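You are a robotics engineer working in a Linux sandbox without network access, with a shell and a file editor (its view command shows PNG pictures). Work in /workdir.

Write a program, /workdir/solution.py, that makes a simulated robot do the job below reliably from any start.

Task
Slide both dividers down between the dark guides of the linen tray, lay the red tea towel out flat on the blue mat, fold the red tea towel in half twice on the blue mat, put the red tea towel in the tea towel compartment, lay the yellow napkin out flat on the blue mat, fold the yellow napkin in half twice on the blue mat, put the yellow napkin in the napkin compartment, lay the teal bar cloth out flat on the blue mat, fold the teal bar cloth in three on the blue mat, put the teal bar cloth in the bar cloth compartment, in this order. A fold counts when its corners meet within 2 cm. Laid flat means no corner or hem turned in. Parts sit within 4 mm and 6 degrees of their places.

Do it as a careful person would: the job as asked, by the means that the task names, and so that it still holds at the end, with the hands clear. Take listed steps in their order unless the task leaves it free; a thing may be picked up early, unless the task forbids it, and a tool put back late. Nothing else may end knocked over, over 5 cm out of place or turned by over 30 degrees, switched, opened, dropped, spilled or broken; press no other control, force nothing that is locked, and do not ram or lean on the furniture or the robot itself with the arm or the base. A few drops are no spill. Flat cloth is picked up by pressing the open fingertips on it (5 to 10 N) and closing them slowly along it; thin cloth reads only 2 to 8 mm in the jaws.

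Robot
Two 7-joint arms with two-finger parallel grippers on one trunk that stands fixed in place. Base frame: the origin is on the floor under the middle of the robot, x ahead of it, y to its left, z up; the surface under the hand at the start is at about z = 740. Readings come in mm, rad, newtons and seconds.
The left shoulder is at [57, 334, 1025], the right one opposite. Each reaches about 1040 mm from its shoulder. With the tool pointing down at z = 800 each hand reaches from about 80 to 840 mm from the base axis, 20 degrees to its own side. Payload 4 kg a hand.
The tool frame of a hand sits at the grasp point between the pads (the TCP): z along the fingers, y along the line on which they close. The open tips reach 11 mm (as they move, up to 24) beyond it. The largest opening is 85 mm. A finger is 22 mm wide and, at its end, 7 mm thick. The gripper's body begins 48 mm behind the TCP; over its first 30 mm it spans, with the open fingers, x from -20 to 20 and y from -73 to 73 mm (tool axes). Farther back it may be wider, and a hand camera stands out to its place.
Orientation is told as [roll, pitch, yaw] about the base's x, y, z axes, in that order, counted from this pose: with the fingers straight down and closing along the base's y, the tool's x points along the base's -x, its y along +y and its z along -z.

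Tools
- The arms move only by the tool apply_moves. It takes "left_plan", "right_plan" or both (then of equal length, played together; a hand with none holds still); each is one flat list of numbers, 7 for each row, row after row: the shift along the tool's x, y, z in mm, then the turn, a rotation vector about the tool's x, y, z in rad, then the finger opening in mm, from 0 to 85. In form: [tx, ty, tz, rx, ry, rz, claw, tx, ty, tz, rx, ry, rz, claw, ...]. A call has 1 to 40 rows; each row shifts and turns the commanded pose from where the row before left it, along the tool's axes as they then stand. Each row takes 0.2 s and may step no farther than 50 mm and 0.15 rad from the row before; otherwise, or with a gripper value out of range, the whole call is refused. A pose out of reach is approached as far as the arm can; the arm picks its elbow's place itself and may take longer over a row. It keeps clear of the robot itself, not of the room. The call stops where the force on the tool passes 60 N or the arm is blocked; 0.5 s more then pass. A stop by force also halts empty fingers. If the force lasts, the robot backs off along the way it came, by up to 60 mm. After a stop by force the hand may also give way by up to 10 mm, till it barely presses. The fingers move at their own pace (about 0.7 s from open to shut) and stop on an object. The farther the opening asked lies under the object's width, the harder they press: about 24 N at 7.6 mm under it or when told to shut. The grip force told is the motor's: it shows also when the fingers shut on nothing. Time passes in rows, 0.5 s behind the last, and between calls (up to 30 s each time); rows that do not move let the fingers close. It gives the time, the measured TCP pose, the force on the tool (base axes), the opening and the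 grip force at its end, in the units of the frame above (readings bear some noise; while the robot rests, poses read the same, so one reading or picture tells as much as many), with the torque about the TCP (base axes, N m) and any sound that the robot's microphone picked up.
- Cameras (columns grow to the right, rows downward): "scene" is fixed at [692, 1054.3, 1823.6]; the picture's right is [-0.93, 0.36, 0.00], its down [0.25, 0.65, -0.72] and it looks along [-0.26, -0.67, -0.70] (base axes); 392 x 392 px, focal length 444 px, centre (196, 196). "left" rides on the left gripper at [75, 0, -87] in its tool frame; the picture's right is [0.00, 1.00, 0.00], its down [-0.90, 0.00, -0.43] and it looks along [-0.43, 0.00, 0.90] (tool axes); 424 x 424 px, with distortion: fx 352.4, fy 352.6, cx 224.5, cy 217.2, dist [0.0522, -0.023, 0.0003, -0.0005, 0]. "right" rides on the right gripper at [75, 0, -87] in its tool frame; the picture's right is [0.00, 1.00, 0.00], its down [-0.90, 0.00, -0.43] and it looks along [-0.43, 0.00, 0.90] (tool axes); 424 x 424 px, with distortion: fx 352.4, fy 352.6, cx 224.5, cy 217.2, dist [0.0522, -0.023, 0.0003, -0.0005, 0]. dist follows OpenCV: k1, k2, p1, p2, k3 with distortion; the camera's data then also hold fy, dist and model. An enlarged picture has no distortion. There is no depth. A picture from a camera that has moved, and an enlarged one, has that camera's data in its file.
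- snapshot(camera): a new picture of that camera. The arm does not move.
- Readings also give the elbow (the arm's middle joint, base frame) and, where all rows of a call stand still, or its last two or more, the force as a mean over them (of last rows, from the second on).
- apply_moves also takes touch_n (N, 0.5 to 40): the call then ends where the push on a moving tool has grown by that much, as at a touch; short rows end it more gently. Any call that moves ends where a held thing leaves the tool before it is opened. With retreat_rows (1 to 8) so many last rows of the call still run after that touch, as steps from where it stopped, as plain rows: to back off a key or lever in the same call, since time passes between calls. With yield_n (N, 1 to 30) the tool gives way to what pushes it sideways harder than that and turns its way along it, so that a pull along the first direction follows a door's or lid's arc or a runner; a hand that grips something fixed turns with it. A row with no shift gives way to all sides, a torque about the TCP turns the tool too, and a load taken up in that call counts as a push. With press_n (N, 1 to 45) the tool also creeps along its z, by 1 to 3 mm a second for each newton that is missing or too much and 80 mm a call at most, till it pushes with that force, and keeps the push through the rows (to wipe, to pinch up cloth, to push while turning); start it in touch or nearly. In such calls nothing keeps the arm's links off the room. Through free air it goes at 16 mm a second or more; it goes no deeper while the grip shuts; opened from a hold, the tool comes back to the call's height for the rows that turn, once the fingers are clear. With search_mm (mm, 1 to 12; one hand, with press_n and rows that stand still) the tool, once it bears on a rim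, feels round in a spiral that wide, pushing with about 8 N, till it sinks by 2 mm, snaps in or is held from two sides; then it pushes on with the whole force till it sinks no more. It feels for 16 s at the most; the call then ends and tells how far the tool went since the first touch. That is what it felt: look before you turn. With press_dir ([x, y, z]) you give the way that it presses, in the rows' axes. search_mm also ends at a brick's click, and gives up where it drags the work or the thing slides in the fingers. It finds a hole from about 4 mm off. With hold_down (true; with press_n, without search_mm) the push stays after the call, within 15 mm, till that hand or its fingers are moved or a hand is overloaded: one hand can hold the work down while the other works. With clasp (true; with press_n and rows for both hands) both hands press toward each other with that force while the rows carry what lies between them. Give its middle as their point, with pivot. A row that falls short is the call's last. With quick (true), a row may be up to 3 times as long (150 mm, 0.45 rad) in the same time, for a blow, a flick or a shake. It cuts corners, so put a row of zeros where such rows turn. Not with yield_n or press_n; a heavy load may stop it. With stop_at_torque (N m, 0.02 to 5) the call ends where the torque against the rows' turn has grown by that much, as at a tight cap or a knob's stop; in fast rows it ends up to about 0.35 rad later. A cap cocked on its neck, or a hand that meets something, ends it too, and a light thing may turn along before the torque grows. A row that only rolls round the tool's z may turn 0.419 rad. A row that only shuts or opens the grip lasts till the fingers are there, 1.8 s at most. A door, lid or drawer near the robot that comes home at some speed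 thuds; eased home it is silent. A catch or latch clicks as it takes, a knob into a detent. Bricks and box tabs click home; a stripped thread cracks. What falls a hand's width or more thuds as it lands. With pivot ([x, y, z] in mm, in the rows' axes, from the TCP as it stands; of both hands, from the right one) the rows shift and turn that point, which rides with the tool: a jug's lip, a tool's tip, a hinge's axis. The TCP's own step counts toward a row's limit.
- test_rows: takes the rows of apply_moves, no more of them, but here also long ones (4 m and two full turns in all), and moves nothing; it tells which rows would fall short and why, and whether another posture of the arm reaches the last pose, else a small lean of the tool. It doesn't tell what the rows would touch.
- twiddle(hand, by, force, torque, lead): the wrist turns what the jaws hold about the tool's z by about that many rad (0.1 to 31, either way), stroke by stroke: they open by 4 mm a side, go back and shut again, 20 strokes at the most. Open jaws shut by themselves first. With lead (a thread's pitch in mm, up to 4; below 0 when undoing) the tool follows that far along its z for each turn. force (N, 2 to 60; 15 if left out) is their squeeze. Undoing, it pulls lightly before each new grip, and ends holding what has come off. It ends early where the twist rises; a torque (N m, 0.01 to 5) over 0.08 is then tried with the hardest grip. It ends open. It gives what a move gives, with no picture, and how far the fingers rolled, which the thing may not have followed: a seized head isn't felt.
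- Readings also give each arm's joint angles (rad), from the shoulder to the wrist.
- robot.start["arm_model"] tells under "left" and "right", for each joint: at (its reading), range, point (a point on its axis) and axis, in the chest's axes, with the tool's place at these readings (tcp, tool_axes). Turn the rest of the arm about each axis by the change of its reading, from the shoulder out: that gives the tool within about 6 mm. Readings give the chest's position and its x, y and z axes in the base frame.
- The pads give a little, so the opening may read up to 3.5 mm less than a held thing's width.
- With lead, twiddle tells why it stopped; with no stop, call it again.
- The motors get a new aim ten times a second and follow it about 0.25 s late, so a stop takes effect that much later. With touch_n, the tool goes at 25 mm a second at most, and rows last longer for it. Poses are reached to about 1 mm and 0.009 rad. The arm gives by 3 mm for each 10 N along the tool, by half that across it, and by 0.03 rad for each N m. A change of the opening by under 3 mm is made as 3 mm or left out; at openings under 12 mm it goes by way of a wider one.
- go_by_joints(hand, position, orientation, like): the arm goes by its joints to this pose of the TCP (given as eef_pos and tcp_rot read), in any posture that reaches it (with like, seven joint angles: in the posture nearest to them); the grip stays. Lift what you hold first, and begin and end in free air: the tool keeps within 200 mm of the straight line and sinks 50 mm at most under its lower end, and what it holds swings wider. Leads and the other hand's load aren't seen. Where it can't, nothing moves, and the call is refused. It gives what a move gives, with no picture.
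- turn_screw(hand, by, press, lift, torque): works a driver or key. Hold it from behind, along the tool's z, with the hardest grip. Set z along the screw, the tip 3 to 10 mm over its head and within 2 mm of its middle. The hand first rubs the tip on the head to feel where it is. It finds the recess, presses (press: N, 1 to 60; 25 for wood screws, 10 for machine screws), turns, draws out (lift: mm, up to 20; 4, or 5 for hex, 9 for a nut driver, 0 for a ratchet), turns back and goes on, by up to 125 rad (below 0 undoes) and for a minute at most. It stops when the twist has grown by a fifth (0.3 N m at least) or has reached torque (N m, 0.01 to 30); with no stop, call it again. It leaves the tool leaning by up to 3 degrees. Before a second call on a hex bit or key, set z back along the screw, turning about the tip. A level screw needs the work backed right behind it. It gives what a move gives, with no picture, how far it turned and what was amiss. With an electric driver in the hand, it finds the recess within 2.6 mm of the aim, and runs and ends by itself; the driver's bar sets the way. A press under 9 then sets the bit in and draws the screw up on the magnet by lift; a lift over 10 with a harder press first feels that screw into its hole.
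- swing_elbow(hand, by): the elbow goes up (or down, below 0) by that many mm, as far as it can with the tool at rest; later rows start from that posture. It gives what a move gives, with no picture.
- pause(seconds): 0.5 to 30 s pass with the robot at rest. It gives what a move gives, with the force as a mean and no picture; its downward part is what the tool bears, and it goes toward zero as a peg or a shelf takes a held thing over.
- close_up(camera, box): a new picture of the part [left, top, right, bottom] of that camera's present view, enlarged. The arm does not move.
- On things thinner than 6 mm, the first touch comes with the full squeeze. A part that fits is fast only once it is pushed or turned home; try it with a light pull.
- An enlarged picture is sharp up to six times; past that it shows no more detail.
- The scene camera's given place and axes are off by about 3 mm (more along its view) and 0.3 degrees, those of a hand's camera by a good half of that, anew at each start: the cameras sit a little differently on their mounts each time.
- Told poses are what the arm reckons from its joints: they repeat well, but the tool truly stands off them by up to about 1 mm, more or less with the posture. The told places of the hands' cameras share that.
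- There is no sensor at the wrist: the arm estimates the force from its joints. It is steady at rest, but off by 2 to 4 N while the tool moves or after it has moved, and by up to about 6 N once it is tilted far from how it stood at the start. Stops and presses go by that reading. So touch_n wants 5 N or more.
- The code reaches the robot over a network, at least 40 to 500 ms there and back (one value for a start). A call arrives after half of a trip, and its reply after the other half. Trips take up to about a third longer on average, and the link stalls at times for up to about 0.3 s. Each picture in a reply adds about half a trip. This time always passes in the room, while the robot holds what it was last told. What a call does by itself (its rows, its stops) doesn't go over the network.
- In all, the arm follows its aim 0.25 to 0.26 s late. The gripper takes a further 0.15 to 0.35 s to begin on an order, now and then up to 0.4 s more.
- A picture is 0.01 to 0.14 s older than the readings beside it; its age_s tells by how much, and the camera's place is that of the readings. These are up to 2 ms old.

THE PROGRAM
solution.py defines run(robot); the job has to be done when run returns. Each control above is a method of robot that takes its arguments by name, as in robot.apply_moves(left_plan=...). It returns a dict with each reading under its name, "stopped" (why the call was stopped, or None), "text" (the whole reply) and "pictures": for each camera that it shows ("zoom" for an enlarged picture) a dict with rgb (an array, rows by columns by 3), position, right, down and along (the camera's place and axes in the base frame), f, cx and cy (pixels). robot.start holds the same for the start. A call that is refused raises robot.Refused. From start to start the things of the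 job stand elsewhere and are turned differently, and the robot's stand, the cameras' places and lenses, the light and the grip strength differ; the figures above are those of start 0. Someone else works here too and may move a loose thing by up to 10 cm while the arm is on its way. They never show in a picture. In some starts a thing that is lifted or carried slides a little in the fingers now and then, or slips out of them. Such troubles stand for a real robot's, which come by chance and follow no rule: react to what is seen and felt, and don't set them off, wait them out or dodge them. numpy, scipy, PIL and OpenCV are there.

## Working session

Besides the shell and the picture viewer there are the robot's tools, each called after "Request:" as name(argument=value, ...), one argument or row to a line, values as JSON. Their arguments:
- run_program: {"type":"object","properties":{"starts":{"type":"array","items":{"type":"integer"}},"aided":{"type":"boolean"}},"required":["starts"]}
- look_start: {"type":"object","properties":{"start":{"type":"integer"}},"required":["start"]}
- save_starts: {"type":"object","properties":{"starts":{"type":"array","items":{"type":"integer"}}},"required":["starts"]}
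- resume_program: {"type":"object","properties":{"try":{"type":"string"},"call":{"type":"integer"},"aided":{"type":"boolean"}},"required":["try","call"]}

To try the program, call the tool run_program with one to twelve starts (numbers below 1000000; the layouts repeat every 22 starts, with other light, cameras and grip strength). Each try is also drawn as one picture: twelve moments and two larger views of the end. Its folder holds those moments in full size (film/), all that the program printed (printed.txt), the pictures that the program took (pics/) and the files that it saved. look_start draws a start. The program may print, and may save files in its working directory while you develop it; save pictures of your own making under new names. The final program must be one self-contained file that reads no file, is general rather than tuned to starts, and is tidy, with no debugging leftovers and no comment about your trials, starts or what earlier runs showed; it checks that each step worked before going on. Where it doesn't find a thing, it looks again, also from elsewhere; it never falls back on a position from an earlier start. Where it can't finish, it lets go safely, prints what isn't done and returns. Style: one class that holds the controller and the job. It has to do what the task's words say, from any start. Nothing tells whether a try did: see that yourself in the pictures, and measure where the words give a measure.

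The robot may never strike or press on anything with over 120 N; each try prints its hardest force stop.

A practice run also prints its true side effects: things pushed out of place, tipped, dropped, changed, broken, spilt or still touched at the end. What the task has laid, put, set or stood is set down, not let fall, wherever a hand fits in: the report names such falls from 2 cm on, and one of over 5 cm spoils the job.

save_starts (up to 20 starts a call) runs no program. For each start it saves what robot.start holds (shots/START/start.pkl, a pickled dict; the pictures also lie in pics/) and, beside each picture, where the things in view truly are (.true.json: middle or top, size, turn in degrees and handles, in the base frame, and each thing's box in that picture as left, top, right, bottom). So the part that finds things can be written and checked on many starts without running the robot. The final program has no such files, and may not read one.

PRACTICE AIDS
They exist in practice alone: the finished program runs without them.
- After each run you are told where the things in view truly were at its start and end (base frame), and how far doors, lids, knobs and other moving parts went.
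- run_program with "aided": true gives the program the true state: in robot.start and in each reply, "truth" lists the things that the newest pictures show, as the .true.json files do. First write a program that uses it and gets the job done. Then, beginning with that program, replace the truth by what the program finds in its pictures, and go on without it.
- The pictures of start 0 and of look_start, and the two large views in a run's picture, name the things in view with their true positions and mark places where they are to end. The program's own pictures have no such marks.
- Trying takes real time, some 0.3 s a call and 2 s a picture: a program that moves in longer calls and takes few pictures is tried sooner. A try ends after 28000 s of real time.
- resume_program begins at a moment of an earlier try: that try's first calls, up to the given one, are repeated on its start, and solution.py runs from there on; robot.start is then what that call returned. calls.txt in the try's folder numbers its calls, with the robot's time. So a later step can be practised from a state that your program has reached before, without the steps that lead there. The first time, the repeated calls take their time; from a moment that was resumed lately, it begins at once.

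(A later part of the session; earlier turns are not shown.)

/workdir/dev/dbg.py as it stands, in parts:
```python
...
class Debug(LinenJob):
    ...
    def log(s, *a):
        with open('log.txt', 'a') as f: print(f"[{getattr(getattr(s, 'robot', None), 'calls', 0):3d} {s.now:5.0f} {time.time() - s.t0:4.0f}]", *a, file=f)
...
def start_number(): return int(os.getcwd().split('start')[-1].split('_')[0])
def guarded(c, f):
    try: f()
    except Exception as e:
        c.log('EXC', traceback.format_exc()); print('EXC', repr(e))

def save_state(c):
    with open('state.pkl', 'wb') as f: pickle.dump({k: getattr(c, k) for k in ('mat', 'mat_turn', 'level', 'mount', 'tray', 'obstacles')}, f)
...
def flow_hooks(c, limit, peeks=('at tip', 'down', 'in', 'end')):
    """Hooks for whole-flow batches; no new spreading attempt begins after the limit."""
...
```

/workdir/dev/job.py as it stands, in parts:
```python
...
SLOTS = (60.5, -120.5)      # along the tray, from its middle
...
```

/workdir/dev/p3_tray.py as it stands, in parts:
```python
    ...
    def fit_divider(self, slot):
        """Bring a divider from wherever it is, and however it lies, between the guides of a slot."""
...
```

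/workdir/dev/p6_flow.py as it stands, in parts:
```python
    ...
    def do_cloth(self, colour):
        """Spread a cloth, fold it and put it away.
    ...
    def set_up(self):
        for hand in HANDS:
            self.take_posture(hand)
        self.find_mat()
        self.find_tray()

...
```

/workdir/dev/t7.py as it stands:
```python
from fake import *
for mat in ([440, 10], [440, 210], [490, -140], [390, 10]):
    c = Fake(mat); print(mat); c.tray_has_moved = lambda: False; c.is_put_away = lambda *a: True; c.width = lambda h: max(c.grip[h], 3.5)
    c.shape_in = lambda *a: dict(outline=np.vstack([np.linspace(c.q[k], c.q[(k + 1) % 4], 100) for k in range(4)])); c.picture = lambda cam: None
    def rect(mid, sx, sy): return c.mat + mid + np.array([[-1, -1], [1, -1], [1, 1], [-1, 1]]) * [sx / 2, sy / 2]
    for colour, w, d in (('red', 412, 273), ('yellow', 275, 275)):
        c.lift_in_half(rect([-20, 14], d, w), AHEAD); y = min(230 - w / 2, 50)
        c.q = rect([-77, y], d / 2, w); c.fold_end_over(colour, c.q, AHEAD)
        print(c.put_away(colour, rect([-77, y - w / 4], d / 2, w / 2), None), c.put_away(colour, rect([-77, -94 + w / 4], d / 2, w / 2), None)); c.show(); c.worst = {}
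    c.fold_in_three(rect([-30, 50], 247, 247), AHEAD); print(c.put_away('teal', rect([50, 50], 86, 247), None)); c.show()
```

```bash
cd /workdir; cat dev/p5_fold.py dev/p6_flow.py
```

```text
    # ------------------------------------------------------------------ folding

    @staticmethod
    def facing(quad, way):
        """A figure's corners, beginning with the two of the side that lies farthest along a way."""
        return np.roll(quad, -np.argmax((quad + np.roll(quad, -1, 0)) @ way), 0)

    def lift_in_half(self, quad, trail):
        """Lift a cloth by its middle line and trail it down doubled, with the fold toward `trail`."""
        quad = self.facing(quad, trail)
        middles = (quad[[0, 1]] + quad[[3, 2]]) / 2
        along, width = unit(middles[1] - middles[0]), np.linalg.norm(middles[1] - middles[0])
        depth = np.linalg.norm(quad[0] + quad[1] - quad[2] - quad[3]) / 4
        opening = 42
        hang = depth - opening / 2
        middle = self.mat + [70 + depth / 2 - MAT_SIZE[0] / 2, min(MAT_SIZE[1] / 2 - width / 2 - 10, 50)]
        way, _ = self.plan_lay([(spot, normal(along)) for spot in middles + [13 * along, -13 * along]], -trail, width - 27,
                               [(trail, middle + (depth / 2 - 22) * trail, 0)],
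                               [(hang + 85, hang + 30, 0), (hang + 60, hang - 10, 0.1), (hang, hang - 16, 0.2), (hang / 2, hang / 2 - 5, 0.3), (0, 10, 0.4)])
        if way and self.pinch(way[0], opening) and self.move(*way[2:6]) and self.hook("hung", "left") and self.move(*way[5:], step=25):
            self.hook("laid", "left")
            self.let_go(HANDS, 24)
        else:
            self.give_up_hold(HANDS)

    def ends_of(self, quad, out, spine):
        """A strip's corners: the end toward `out`, then the other, each with its corner at the spine first."""
        quad = self.facing(quad, out)
        return quad[[0, 1, 3, 2]] if (quad[0] - quad[1]) @ spine > 0 else quad[[1, 0, 2, 3]]

    def scoop(self, hand, ends, inset, least, opening, bite, rock):
        """Take a strip's end flat between the pads, `inset` from its open side.  True if they stay `least` apart.

        The other hand lifts the strip by its spine, so that the lower finger can slide under every layer."""
        def under(aside, reach, height=1.5, width=opening):
            spot = ends[1] + aside * across - reach * out
            pose = pose_at(spot, self.level + height + 6, yaws_across(hand, spot, out)[0], 1.03 * out)
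            return shifted(pose, width / 2 * np.r_[-np.cos(1.03) * out, np.sin(1.03)] + tip_rise(width) * axes_of(pose)[:, 2])

        helper, breadth, depth, back, lift = OTHER[hand], np.linalg.norm(ends[0] - ends[1]), 28, 68, 42
        out, across = unit(ends[0] + ends[1] - ends[2] - ends[3]), unit(ends[0] - ends[1])
        spot = ends[0] + back * unit(ends[2] - ends[0]) - (bite / 2 - 7) * across
        yaw = max(yaws_across(helper, spot, normal(out)), key=lambda yaw: heading(yaw) @ out)
        hold = eased({helper: pose_at(spot, self.level + 20, yaw, -0.15 * out + rock * across)}, 20)[0][helper]
        self.travel({hand: under(breadth + 18, -70, 90), **eased({helper: at_height(hold, self.level + 70)})[0]}, opening)
        if not self.pinch({helper: hold}, bite, {helper: -across}, [*-10 * across, lift, 0, *-0.2 * out - rock * across]):
            self.let_go([helper])
            return False
        self.move({hand: under(breadth + 18, -10, 20)}, {hand: under(breadth + 18, depth)}, step=30)
        self.move({hand: under(breadth - 52, depth)}, step=12)
        self.hook("lift")
        self.nudge([helper], [*10 * across, 5 - lift], step=14)
        if self.variant.get("unpinch"):
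            self.work_fingers([helper], [0, 0, 0, 14, 20, 26, 32, 32], {helper: -across}, 5)
        self.set_fingers([helper], *[self.grip[helper]] * 4, press_n=5, hold_down=True)
        self.hook("pinned")
        self.move({hand: under(inset, depth)}, step=12)
        self.hook("in")
        self.play([{hand: under(inset, depth, 2.5, opening * share)} for share in (1, 1, 0.75, 0.5, 0.25, 0, 0, 0)], 0)
        self.nudge([helper], [0, 0, 8])
        self.set_fingers([helper], 32)
        self.move(*[{helper: shifted(self.pose(helper), [*-away * out, up])} for away, up in ((20, 50), (120, 140))])
        self.hook("held", hand)
        if self.width(hand) >= least:
            return True
        self.play([{hand: under(inset, depth, 2.5, opening * share)} for share in (0, 0, 0.25, 0.5, 0.75, 1, 1)], opening)
        self.move({hand: under(inset, -30, 4)}, {hand: under(inset, -60, 80)}, step=20)
        return False

    def fold_end_over(self, colour, quad, spine):
        """Take a strip's left end over onto its right end."""
        ends = self.ends_of(quad, LEFTWARD, spine)
        if not self.scoop("left", ends, inset=36, least=1.0, opening=56, bite=42, rock=0.1):
            return
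        self.move(self.view_poses(["right"], ends[2:].mean(0), 30, 280), grip=85)
        shape = self.shape_in([self.picture("right")], colour, quad.mean(0))
        if shape is None:
            return self.give_up_hold(["left"])
        ends, start = self.ends_of(quad_of(shape["outline"])[0], LEFTWARD, spine), self.pose("left")
        back = unit(ends[1] - ends[3])
        held = 28
        end = start[:2] - ((start[:2] - ends[3]) @ back - held) * back
        self.hook("ends", ends, held, end)
        self.move({"right": self.rest_pose("right")})
        half = np.linalg.norm(end - start[:2]) / 2
        keys = [(0.08, 0.3 * half + 10, 0.75), (0.3, 0.76 * half + 9, 0.3), (0.6, 0.76 * half + 9, 0), (0.85, 0.4 * half + 18, -0.3), (1, 18, -0.4)]
        way = [eased({"left": pose_at(start[:2] + share * (end - start[:2]), self.level + z, start[3], lean * back)})[0] for share, z, lean in keys]
        if self.move(*way, step=28):
            self.hook("end")
            return self.let_go(["left"], 50)
        self.give_up_hold(["left"])

    def fold_in_three(self, quad, forth):
        """Pinch a cloth a third of the way in and lay that line on the far hem, so that its three leaves zigzag."""
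        quad = self.facing(quad, forth)
        far, near = quad[:2], quad[[3, 2]]
        along = unit(far[1] - far[0])
        forth, drafts = -normal(along), []
        keys = [(1 / 3, 0, 0, 20), (0.54, 48, 0, 4), (0.66, 58, 0.1, 2), (0.8, 46, 0.3, 2), (0.89, 20, 0.4, 4)]
        for hands in itertools.permutations(HANDS):
            for yaws in itertools.product(*[yaws_across(hand, spot, forth) for hand, spot in zip(hands, near)]):
                drafts.append(([({hand: pose_at(spot, self.level + z, yaw, lean * forth)
                                  for hand, spot, yaw in zip(hands, near + share * (far - near) + [15 * along, -15 * along], yaws)}, rocking)
                                for share, z, lean, rocking in keys], 0))
        way, _ = best_way(drafts)
        if way and self.pinch(way[0], 56, dict.fromkeys(HANDS, forth), [*8 * forth, 25]) and self.move(*way[1:], step=20):
            self.hook("end")
            self.let_go(HANDS, 30)
        else:
            self.give_up_hold(HANDS)

    # ------------------------------------------------------------------ putting away

    def slide(self, quad, by):
        """Slide a folded cloth along the mat under the left hand's fingertips."""
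        front = self.facing(quad, by)[:2]
        spot = front.mean(0) - 30 * unit(by)
        pose = pose_at(spot, self.level + 70, yaws_across("left", spot, front[1] - front[0])[0])
        self.travel({"left": pose}, 60)
        self.move({"left": at_height(pose, self.level + 30)})
        self.move({"left": at_height(pose, self.level + 8)}, step=5, touch_n=6)
        self.set_fingers(["left"], *[60] * 5, press_n=5)
        self.nudge(["left"], by, step=12, press_n=5)
        self.nudge(["left"], [0, 0, 60], step=30)

    def compartment(self, colour):
        return self.tray[:2] + np.mean(CLOTHS[colour]["compartment"]) * heading(self.tray[3])

    def carry(self, colour, quad, spine):
        """Take a folded cloth by its open end and trail it into its compartment.  True if it was set down there.

        The hand leans as it did in taking it: so the leaves land as they lay."""
        ends, inset = self.ends_of(quad, -LEFTWARD, spine), 46
        if not self.scoop("right", ends, inset, least=2.6, opening=56, bite=46, rock=0.2):
            return False
        self.move({"left": self.rest_pose("left")})
        edge, far = (ends[k + 1] + inset * unit(ends[k] - ends[k + 1]) for k in (0, 2))
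        start, out, length = self.pose("right"), unit(edge - far), np.linalg.norm(edge - far)
        hang, floor, drafts = length - 24, self.level + 6, []
        last_lean = np.interp(270 - hang, [40, 60, 80, 100, 125, 150], [0, 0.3, 0.5, 0.63, 0.88, 1])
        for turn in (0, np.pi, -np.pi):
            trail = -normal(heading(wrapped(self.tray[3], np.pi) + turn))
            first = self.compartment(colour) + (edge - quad.mean(0) + 5 * spine) @ normal(out) * normal(trail) - 130 * trail
            yaw = start[3] + turn + wrapped(bearing(trail) - bearing(out) - turn)
            stations = [pose_at(start[:2] - 0.2 * hang * out, self.level + 0.5 * hang, start[3], out),
                        pose_at(start[:2] - 0.6 * hang * out, floor + hang + 60, start[3], 0.7 * out)]
            stations += [pose_at(first + along * trail, floor + z, yaw, lean * trail) for along, z, lean in
                         ((25, hang + 60, 0.7), (32, hang + 10, 1.03), (hang / 2 + 20, hang / 2 + 15, 1.03),
                          (hang - 20, 50, min(last_lean + 0.3, 1.03)), (hang, 15, last_lean))]
            drafts.append(([({"right": pose}, 0.6) for pose in stations], 0.1 * abs(turn)))
        way, _ = best_way(drafts)
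        if not (way and self.move(*way[:3], step=30) and self.move(*way[3:], step=25) and self.holds(["right"])):
            self.give_up_hold(["right"])
            return False
        self.hook("end", "right")
        self.let_go(["right"], 40)
        return True

    def carry_strip(self, colour, quad):
        """Squeeze a long, narrow pad across near both its ends, and set it down in its compartment.  True if it was set down there."""
        def holding(middle, along, z):
            return {hand: pose_at(middle + SIDE[hand] * 66 * along, self.level + z, SIDE[hand] * OUTWARD + bearing(along) - np.pi / 2,
                                  SIDE[hand] * leans[hand] * along) for hand in HANDS}

        quad = self.facing(quad, LEFTWARD)
        start = quad.mean(0), unit(quad[:2].mean(0) - quad[2:].mean(0))
        goal = self.compartment(colour), normal(heading(wrapped(self.tray[3], np.pi)))
        leans = {"left": 0.05, "right": 0.05}
        while leans["left"] < 0.8 and max(faults(holding(*goal, z)).max() for z in (10, 110)) > 0:
            leans["left"] += 0.05
        if not self.pinch(holding(*start, 0), 85, pile=22):
            self.let_go(HANDS, 85)
            return False
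        if not (self.move(*[eased(holding(*place, 110))[0] for place in (start, goal)], step=30)
                and self.move(holding(*goal, 22), step=15) and self.holds(HANDS)):
            self.give_up_hold()
            return False
        self.hook("end", "right")
        self.set_fingers(HANDS, 68)
        self.nudge(HANDS, [0, 0, 90], step=20)
        return True

    def hook(self, tag, *what):
        return True

    # ------------------------------------------------------------------ the job

    def flat_quad(self, shape, size, leeway):
        """The corners of a cloth that lies flat on the mat, else None."""
        quad, misfit = quad_of(shape["outline"])
        sides = np.sort(np.linalg.norm(quad - np.roll(quad, 1, 0), axis=1))
        blunt = max(np.linalg.norm(shape["outline"] - corner, axis=1).min() for corner in quad)
        flaws = [abs(1 - shape["area"] / size.prod()) / 0.055, misfit / 15, blunt / 11, np.abs(np.repeat(np.sort(size), 2) - sides).max() / 24]
        return quad if max(flaws) < 1 + leeway and self.on_mat(quad, 6 + 200 * leeway).all() else None

    def folded_quad(self, shape, size, leeway):
        """The corners of a folded cloth whose leaves lie square on each other, else None."""
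        quad, misfit = quad_of(shape["outline"])
        excess = np.sort(cv2.minAreaRect(shape["outline"].astype(np.float32))[1]) - np.sort(size)
        flaws = [abs(1 - shape["area"] / size.prod()) / 0.25, misfit / 30, np.abs(excess).max() / 32]
        return quad if max(flaws) < 1 + leeway else None

    def is_put_away(self, colour, size):
        """Whether the folded cloth lies squarely on the floor of its compartment."""
        middle = self.compartment(colour)
        self.travel(self.view_poses(["right"], middle, 50, 260), 85)
        places = grid(middle, 220)
        tint, seen = sample(self.picture("right"), places, self.level + 14)
        patch = distance_to(distance_to(ndimage.binary_opening(colour_masks(tint, colour)[1] & seen, iterations=2)) > 20) > 20
        if not patch.any():
            return False
        points = places[main_part(patch, patch)]
        inside = (points - self.tray[:2]) @ box_axes(self.tray)[:2, :2]
        low, high = CLOTHS[colour]["compartment"]
        beyond = max(low - inside[:, 0].min(), inside[:, 0].max() - high, np.abs(inside[:, 1]).max() - INSIDE[1] / 2)
        excess = np.sort(cv2.minAreaRect(points.astype(np.float32))[1]) - np.sort(size)
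        self.hook("put", beyond, excess, len(points) / size.prod())
        return beyond < 12 and np.abs(excess).max() < 50

    def put_away(self, colour, quad, size):
        """Take the folded cloth a step toward its compartment.  True once it lies there."""
        if self.tray_has_moved():
            self.find_tray()
        if CLOTHS[colour]["leaves"] == 3:
            return self.carry_strip(colour, quad) and self.is_put_away(colour, size)
        room = self.facing(quad, -LEFTWARD)[:2, 1].mean() - footprint(self.tray, TRAY)[:, 1].max()
        if room < 160:
            self.slide(quad, (178 - room) * LEFTWARD)
            return False
        return self.carry(colour, quad, AHEAD) and self.is_put_away(colour, size)

    def do_cloth(self, colour):
        """Spread a cloth, fold it and put it away.

        After each step, its outline on the mat tells whether the step is done, or can be tried again.
        If it shows neither, the work on this cloth begins anew."""
        whole = np.array(CLOTHS[colour]["size"])
        if CLOTHS[colour]["leaves"] == 3:
            steps = [(whole, lambda quad: self.fold_in_three(quad, AHEAD))]
            folded = whole / [1, 3]
        else:
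            steps = [(whole, lambda quad: self.lift_in_half(quad, AHEAD)), (whole / [1, 2], lambda quad: self.fold_end_over(colour, quad, AHEAD))]
            folded = whole / 2
        steps.append((folded, lambda quad: self.put_away(colour, quad, folded)))
        shape = None
        for attempt in range(12):
            if not self.open_in_air(shape or self.find_cloth(colour), colour):
                self.give_up_hold()
            stages = [0]
            for _ in range(9):
                shape = self.look_at_mat(colour)
                matches = [(stage, (self.folded_quad if stage else self.flat_quad)(shape, steps[stage][0], 0.05 * attempt))
                           for stage in stages if shape and shape["whole"]]
                stage, quad = next((match for match in matches if match[1] is not None), (0, None))
                self.hook("stage", stage, quad)
                if quad is None:
                    break
                if steps[stage][1](quad):
                    return
                stages, shape = range(stage, min(stage + 2, len(steps))), None
            for hand in HANDS:
                self.travel({hand: self.rest_pose(hand)}, 85)
                self.take_posture(hand)
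        raise Stuck(f"the {CLOTHS[colour]['name']} does not come out neat")

    def set_up(self):
        for hand in HANDS:
            self.take_posture(hand)
        self.find_mat()
        self.find_tray()

    def run(self):
        steps = [("finding the mat and the tray", self.set_up, ())]
        steps += [(f"fitting divider {number}", self.fit_divider, (slot,)) for number, slot in enumerate(SLOTS, 1)]
        steps += [(f"folding and putting away the {cloth['name']}", self.do_cloth, (colour,)) for colour, cloth in CLOTHS.items()]
        try:
            while steps:
                steps[0][1](*steps[0][2])
                steps.pop(0)
        except (Stuck, self.robot.Refused) as trouble:
            print(f"Stopped: {trouble}.  Not done: {'; '.join(name for name, _, _ in steps)}.")
            self.give_up_hold()
        else:
            self.travel({hand: self.rest_pose(hand) for hand in HANDS}, 85)
            print("The dividers are in, and the three cloths lie folded in their compartments.")


def run(robot):
    LinenJob(robot).run()
```

```bash
cd /workdir; cat dev/dbg.py dev/sum.sh; cd dev; time python3 t7.py | tail -20
```

```text
"""Logging wrapper around the job class (development only)."""
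import os, time, pickle, traceback, functools
import numpy as np
import job
from job import *
np.set_printoptions(precision=2, suppress=True, linewidth=200)
def short(v):
        if 'outline' in v: return f"<shape area {v['area']} whole {v['whole']} mid {np.round(v['middle'])}>"
        if 'rgb' in v: return '<pic>'
        return '{' + ', '.join(f'{k}: {short(x)}' for k, x in v.items()) + '}'
    if isinstance(v, (list, tuple)): return '[' + ', '.join(short(x) for x in v[:8]) + ']'
    if isinstance(v, (float, np.floating)): return f'{v:.2f}'
    return str(v)
class Spy:
    def __init__(s, robot, owner): s._r = robot; s._o = owner; s.start = robot.start; s.Refused = robot.Refused; s.calls = 0
    def __getattr__(s, name):
        f = getattr(s._r, name)
        def call(**kw):
            s.calls += 1
            try: r = f(**kw)
            except s.Refused as e:
                s._o.log('REFUSED', name, e); raise
            if r.get('pictures') and r.get('truth'): s._o.truth = r['truth']
            if name not in ('snapshot', 'close_up'):
                notes = [l[:170] for l in r['text'].split('\n') if not l.startswith(('left_', 'right_', 'time_s', 'chest', 'every row')) and 'joints allow' not in l]
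                n = max([len(kw.get(h + '_plan', [])) // 7 for h in HANDS])
                hs = [h for h in HANDS if h + '_plan' in kw or kw.get('hand') == h]
                st = [f"{h[0]}{np.round(r[h + '_eef_pos']).astype(int)} w{r[h + '_gripper_width']} F{np.round(r[h + '_force'], 1)} j{np.round(r[h + '_joint angles'], 1)}" for h in hs if h + '_eef_pos' in r]
                if 'time_s' in r: s._o.now = r['time_s']
                s._o.log('    .', name[:5], n, {k: v for k, v in kw.items() if k in ('touch_n', 'press_n', 'quick', 'yield_n', 'search_mm')} or '', *st, *notes)
            return r
        return call
TRACE = "choose_corner take_tip do_cloth is_put_away hang_up take_corner hand_over trace_hem lay_out open_in_air find_cloth scoop lift_in_half fold_end_over fold_in_three carry_strip slide carry find_mat fetch drag_out lay_by_two stretch pinch look_at_mat spread fold fold_over give_up_hold put_away fit_divider tray_at dividers_in take_divider stand_divider turn_on_edge slide_in is_seated tray_has_moved".split()
class Debug(LinenJob):
    def __init__(s, robot):
        s.t0 = time.time(); s.now = 0; s.truth = robot.start.get('truth'); s.nshot = 0; s.depth = 0; s.stack = []
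        super().__init__(Spy(robot, s))
        for name in dir(LinenJob):
            if name in TRACE: setattr(s, name, s.traced(name, getattr(s, name)))
    def traced(s, name, f):
        def g(*a, **k):
            s.log('>', name, *[short(x[0] if isinstance(x, list) and x and isinstance(x[0], dict) else x) for x in a]); s.stack.append(name)
            try: r = f(*a, **k)
            finally: s.stack.pop()
            if name == 'look_at_mat' and r:
                s.log('  T', s.true(a[0], True))
                with open(f'look{s.nshot:03d}.pkl', 'wb') as fh: pickle.dump(dict(colour=a[0], shape={k: v for k, v in r.items() if k != 'pic'}, truth=s.true(a[0]), level=s.level, mat=s.mat, shots=(s.nshot - 1, s.nshot)), fh)
            if name == 'look_at_mat' and r:
                q, m = quad_of(r['outline']); s.log('  Q', np.round(q).astype(int).tolist(), 'sides', np.round(np.linalg.norm(q - np.roll(q, 1, 0), axis=1)), 'misfit %.1f' % m, 'blunt', np.array([np.linalg.norm(r['outline'] - c, axis=1).min() for c in q]).round(1))
            elif r is not None: s.log('<', name, short(r))
            return r
        return g
    def true(s, name, brief=False):
        r = [t for t in s.truth or [] if name in t['name']]
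        if not r: return None
        return (r[0].get('lies_open'), r[0].get('top_z'), np.array(r[0]['own_corners']).astype(int).tolist()) if brief else r[0]
    def log(s, *a):
        with open('log.txt', 'a') as f: print(f"[{getattr(getattr(s, 'robot', None), 'calls', 0):3d} {s.now:5.0f} {time.time() - s.t0:4.0f}]", *a, file=f)
    def develop(s, pic, camera):
        out = super().develop(pic, camera); s.nshot += 1
        with open(f"shot{s.nshot:03d}_{s.stack[-1] if s.stack else ''}.pkl", 'wb') as f:
            pickle.dump(dict(pic={k: v for k, v in out.items() if k != 'tint'}, truth=s.truth, level=s.level, mat=s.mat, pose={h: s.pose(h) for h in HANDS}), f)
        return out
def start_number(): return int(os.getcwd().split('start')[-1].split('_')[0])
def guarded(c, f):
    try: f()
    except Exception as e:
        c.log('EXC', traceback.format_exc()); print('EXC', repr(e))

def save_state(c):
    with open('state.pkl', 'wb') as f: pickle.dump({k: getattr(c, k) for k in ('mat', 'mat_turn', 'level', 'mount', 'tray', 'obstacles')}, f)
def load_state(c, run):
    c.__dict__.update({k: v for k, v in pickle.load(open(f'/workdir/runs/{run}/state.pkl', 'rb')).items() if k != 'tray_in_scene'}); c.tray_as_shown = c.tray

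def peek(c, tag, cams):
    import cv2
    ims = []
    for cam in cams:
        r = c.robot.snapshot(camera=cam); ims.append(cv2.resize(r['pictures'][cam]['rgb'], (424, 424)))
    c.npeek = getattr(c, 'npeek', 0) + 1
    if len(cams) == 1 and cams[0] in HANDS:
        p = r['pictures'][cams[0]]; u = np.array([p['right'][2], p['down'][2]])
        if np.linalg.norm(u) > .45: ims = [np.ascontiguousarray(np.rot90(ims[0], int(np.round(np.arctan2(u[0], -u[1]) / (np.pi / 2)))))]
    im = np.clip(np.vstack(ims) * 1.3, 0, 255).astype(np.uint8); cv2.putText(im, tag, (5, 20), 0, .7, (255, 255, 255), 2)
    cv2.imwrite(f'peek{c.npeek:02d}.png', im[..., ::-1])

def zoom(c, hand, P, tag, half=55, yaw=None, lean=0.5, height=60):
    """Close look at point P from a slant."""
    import cv2
    yaw = SIDE[hand] * OUTWARD if yaw is None else yaw
    cam = -heading(yaw)
    pose = pose_at(np.asarray(P[:2]) + cam * 75, c.level + height, yaw, lean * cam)
    c.travel(eased({hand: pose})[0], 85)
    r = c.robot.snapshot(camera=hand); pic = r['pictures'][hand]
    u = project(pic, np.array([P[0], P[1], c.level + 5.]))
    s = half * pic['f'] / np.linalg.norm(pic['position'] - [P[0], P[1], c.level])
    M = np.array([[2 * s / 424, 0, u[0] - s], [0, 2 * s / 424, u[1] - s]])
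    im = cv2.warpAffine(pic['rgb'], M, (424, 424), flags=cv2.WARP_INVERSE_MAP | cv2.INTER_CUBIC)
    c.npeek = getattr(c, 'npeek', 0) + 1
    im = np.clip(im * 1.3, 0, 255).astype(np.uint8); cv2.putText(im, tag, (5, 25), 0, .9, (255, 255, 255), 2)
    cv2.imwrite(f'peek{c.npeek:02d}.png', im[..., ::-1])
def corners(c, colour, cam='scene'):
    c.robot.snapshot(camera=cam); return np.array(c.true(colour)['own_corners'])
def shear(q):
    a = q[1] - q[0] + q[2] - q[3]; b = q[3] - q[0] + q[2] - q[1]; return np.degrees(np.arcsin(unit(a[:2]) @ unit(b[:2])))
def report(c, colour, tag):
    s = c.look_at_mat(colour); T = c.true(colour); P = np.array(T['own_corners']); q = quad_of(s['outline'])[0]
    d = np.linalg.norm(P[:, None, :2] - P[None, :, :2], axis=2)
    c.log('RES', tag, P.astype(int).tolist(), 'top', T['top_z'], 'open', T['lies_open'], 'shear %.1f' % shear(q) if T['lies_open'] > .7 else np.sort(d + 999 * np.eye(4), 1)[:, 0].round() if T['lies_open'] > .4 else d.max().round())
    return q
def pk(c, colour, tag, cams=HANDS): peek(c, tag, cams); c.log('PK', tag, c.true(colour, True), c.width('left'), c.width('right'))
X, Y = np.array([1., 0]), np.array([0, 1.])
def truth_setup(c, robot):
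    def rect(t): return cv2.boxPoints((tuple(t['centre'][:2]), tuple(t['size'][:2]), t['yaw']))
    T = {t['name']: t for t in robot.start['truth']}
    c.obstacles = [rect(T[k]) for k in ('divider rest',) if k in T] + [rect(t) for t in robot.start['truth'] if t['name'] == 'bamboo divider']
    for h in HANDS: c.take_posture(h)
    c.find_mat(); c.tray = c.tray_as_shown = np.r_[c.mat + [85, -420], 764, 0, 0, 0]; save_state(c)
def final(c, colour):
    c.travel(c.view_poses(['right'], c.compartment(colour), 30, 200), 85); pk(c, colour, 'view', ['right'])
    P = np.array(c.true(colour)['own_corners']); c.log('RES put', P.astype(int).tolist(), np.linalg.norm(P[:, None, :2] - P[None, :, :2], axis=2).max().round(), np.linalg.norm(P[:, None] - P[None], axis=2).max().round())
def hooks(c, colour, tags):
    def hook(tag):
        step = c.stack[0] if c.stack else ''
        if (step, tag) in tags or tag in tags: pk(c, colour, step[:5] + ' ' + tag, ['right' if step == 'carry' else 'left'])
        return True
    c.hook = hook

def local(c, hand):
    P = np.array(c.true(c.colour)['own_corners']); p = c.pose(hand); L = (P - p[:3]) @ axes_of(p); k = np.linalg.norm(L, axis=1).argmin()
    return f"{hand[0]} w{c.width(hand)} c{k} {np.round(L[k]).astype(int).tolist()}"
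def air_hooks(c, colour, peeks=('at tip', 'enter', 'down')):
    c.colour = colour
    def hook(tag, *a):
        if tag == 'view':
            with open(f'view{c.nshot:03d}.pkl', 'wb') as f: pickle.dump(a, f)
        elif tag == 'tip':
            P = np.array(c.true(colour)['own_corners']); k = np.linalg.norm(P - a[0], axis=1).argmin()
            c.log('RES tip', a[0].round(), 'c%d' % k, 'err', (a[0] - P[k]).round(), 'miss %.1f mf %.2f cost %.2f risk %.2f turn %.2f' % a[1:], 'z', np.sort(P[:, 2]).round())
        elif tag == 'choice': c.log('RES', tag, *[short(x) for x in a])
        elif tag == 'taut': peek(c, tag, HANDS); c.log('RES taut', short(a[0]), *[local(c, h) for h in HANDS])
        elif tag in ('at tip', 'slid', 'enter', 'over', 'down'):
            cam = a[0] if a else 'scene'
            if tag in peeks: peek(c, tag, [cam])
            elif tag == 'slid':
                c.log('RES slid', c.width(cam), round(c.pose(cam)[1] - c.pose(OTHER[cam])[1])); return True
            else: return True
            c.log('RES', tag, *[local(c, h) for h in (HANDS if tag in ('down', 'over') else [OTHER[cam]] if tag == 'enter' else [cam])], c.true(colour, True))
        return True
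    c.hook = hook


class TimeUp(Exception): pass
def flow_hooks(c, limit, peeks=('at tip', 'down', 'in', 'end')):
    """Hooks for whole-flow batches; no new spreading attempt begins after the limit."""
    def spread_of(P, pairs=False):
        d = np.linalg.norm(P[:, None, :2] - P[None, :, :2], axis=2)
        return np.sort(d + 999 * np.eye(4), 1)[:, 0].round() if pairs else d.max().round()
    def hook(tag, *a):
        colour = c.colour
        if tag == 'view':
            with open(f'view{c.nshot:03d}.pkl', 'wb') as f: pickle.dump(a, f)
        elif tag == 'tip':
            P = np.array(c.true(colour)['own_corners']); k = np.linalg.norm(P - a[0], axis=1).argmin()
            c.log('tip', a[0].round(), 'c%d' % k, 'err', (a[0] - P[k]).round(), 'miss %.1f mf %.2f cost %.2f risk %.2f turn %.2f' % a[1:], 'z', np.sort(P[:, 2]).round())
        elif tag == 'choice': c.log('RES', tag, *[short(x) for x in a])
        elif tag == 'taut': c.log('RES taut', short(a[0]))
        elif tag == 'slid': c.log('slid', c.width(a[0]), round(c.pose(a[0])[1] - c.pose(OTHER[a[0]])[1]))
        elif tag == 'ends': c.log('RES ends', *[short(np.round(x).astype(int).tolist()) for x in a], c.true(colour, True))
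        elif tag == 'held': c.log('RES held', a[0], c.width(a[0]), c.reading[a[0] + '_grasp_force'])
        elif tag == 'put':
            P = np.array(c.true(colour)['own_corners']); c.log('RES put', colour, *[short(x) for x in a], c.true(colour, True), 'spread', spread_of(P))
        elif tag == 'stage':
            T = c.true(colour); P = np.array(T['own_corners']) if T else np.zeros((4, 3))
            c.log('RES stage', colour, a[0] if a[1] is not None else 'none', c.true(colour, True), 'pairs', spread_of(P, True), 'spread', spread_of(P))
        if tag in peeks and c.truth is not None:
            step = c.stack[-1] if tag != 'in' else c.stack[-2]
            cams = [a[0]] if a else HANDS if tag == 'down' else ['right' if step == 'carry' else 'left']
            for cam in cams: peek(c, f'{step[:7]} {tag}', [cam])
            c.log('PK', c.npeek, step, tag, *[local(c, h) for h in cams], c.true(colour, True))
        return True
    c.hook = hook
    inner, do = c.open_in_air, c.do_cloth
    def open_in_air(shape, colour):
        if c.now > limit: raise TimeUp
        return inner(shape, colour)
    def do_cloth(colour):
        c.colour = colour; return do(colour)
    c.open_in_air, c.do_cloth = open_in_air, do_cloth
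#!/bin/bash
# sum.sh RUN starts...
r=$1; shift
for n in "$@"; do echo "=== $n"; grep -E "RES (choice|stage|put|held|time)|< (hang_up|take_tip False|hand_over False|lay_out False|choose_corner None)|trace_hem|> (do_cloth|give_up)|PK .* (at tip|down)|left the tool|EXC|REFUSED" /workdir/runs/${r}_start$n/log.txt | sed -e 's/spot: \[[^]]*\], //' -e 's/yaw: [-0-9.]*, //' | awk '/at tip|lay_out down/{sub(/\(0\.[0-9]+.*/,"")} /left the tool/{$0=substr($0,1,16) " LEFT THE TOOL"} {print}' | awk '/do_cloth/{p=1} p' | sed -E 's/^\[ *([0-9]+) +([0-9]+) +[0-9]+\]/\1 \2/' | cut -c1-170; done
    fold_end_over [0. 0. 0. 0. 0. 0. 0.] room 1.36 low -10 tray 240
    carry [0. 0. 0. 0. 0. 0. 0.] room 1.02 low -10 tray -28
True
    travel [0. 0. 0. 0. 0. 0. 0.] room 0.85 low 79 tray 20
    carry_strip [0. 0. 0. 0. 0. 0. 0.] room 0.50 low 46 tray -14
[390, 10]
False True
    let_go [0. 0. 0. 0. 0. 0. 0.] room 1.21 low 44 tray -20
    scoop [ 0.  0.  0. 23.  0.  0.  6.] room 0.62 low -10 tray 16
    fold_end_over [10.  0.  0.  0.  0.  0.  0.] room 0.85 low -10 tray 232
    carry [ 0.  0.  0. 16.  0.  0.  0.] room 1.27 low -10 tray -20
True True
    travel [0. 0. 0. 0. 0. 0. 0.] room 0.69 low 79 tray 20
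    let_go [0. 0. 0. 0. 0. 0. 0.] room 1.05 low 5 tray -28
    scoop [12.  0.  0. 24.  0.  0.  6.] room 0.67 low -10 tray 16
    fold_end_over [13.  0.  0.  0.  0.  0.  0.] room 0.84 low -10 tray 240
    carry [ 0.  0.  0. 16.  0.  0.  0.] room 1.27 low -10 tray -28
True
    travel [0. 0. 0. 0. 0. 0. 0.] room 0.74 low 79 tray 20
    carry_strip [0. 0. 0. 0. 0. 0. 0.] room 0.35 low 78 tray -14
real	0m2.477s
user	0m2.615s
sys	0m0.064s
```

```bash
cd /workdir; cat > solution.py <<'EOF'
import sys; sys.path.insert(0, '/workdir/dev')
from dbg import *
def run(robot):
    n = start_number(); c = Debug(robot); flow_hooks(c, 620, peeks=('at tip', 'down', 'lift', 'pinned', 'in', 'end'))
    c.variant = dict(unpinch=n // 2 % 2)
    def go():
        c.set_up()
        for slot in SLOTS: c.fit_divider(slot)
        save_state(c)
        try:
            for k in range(2): c.do_cloth(['red', 'yellow'][(n + k) % 2])
        except TimeUp: c.log('RES time up')
    guarded(c, go)
EOF
for k in 3 4 5 6; do cp dev/p${k}_*.py /tmp/ 2>/dev/null; done; cp dev/p3_tray.py dev/p3_063.txt; cp dev/p4_cloth.py dev/p4_063.txt; cp dev/p5_fold.py dev/p5_063.txt; cp dev/p6_flow.py dev/p6_063.txt; nproc
```

```text
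2
```

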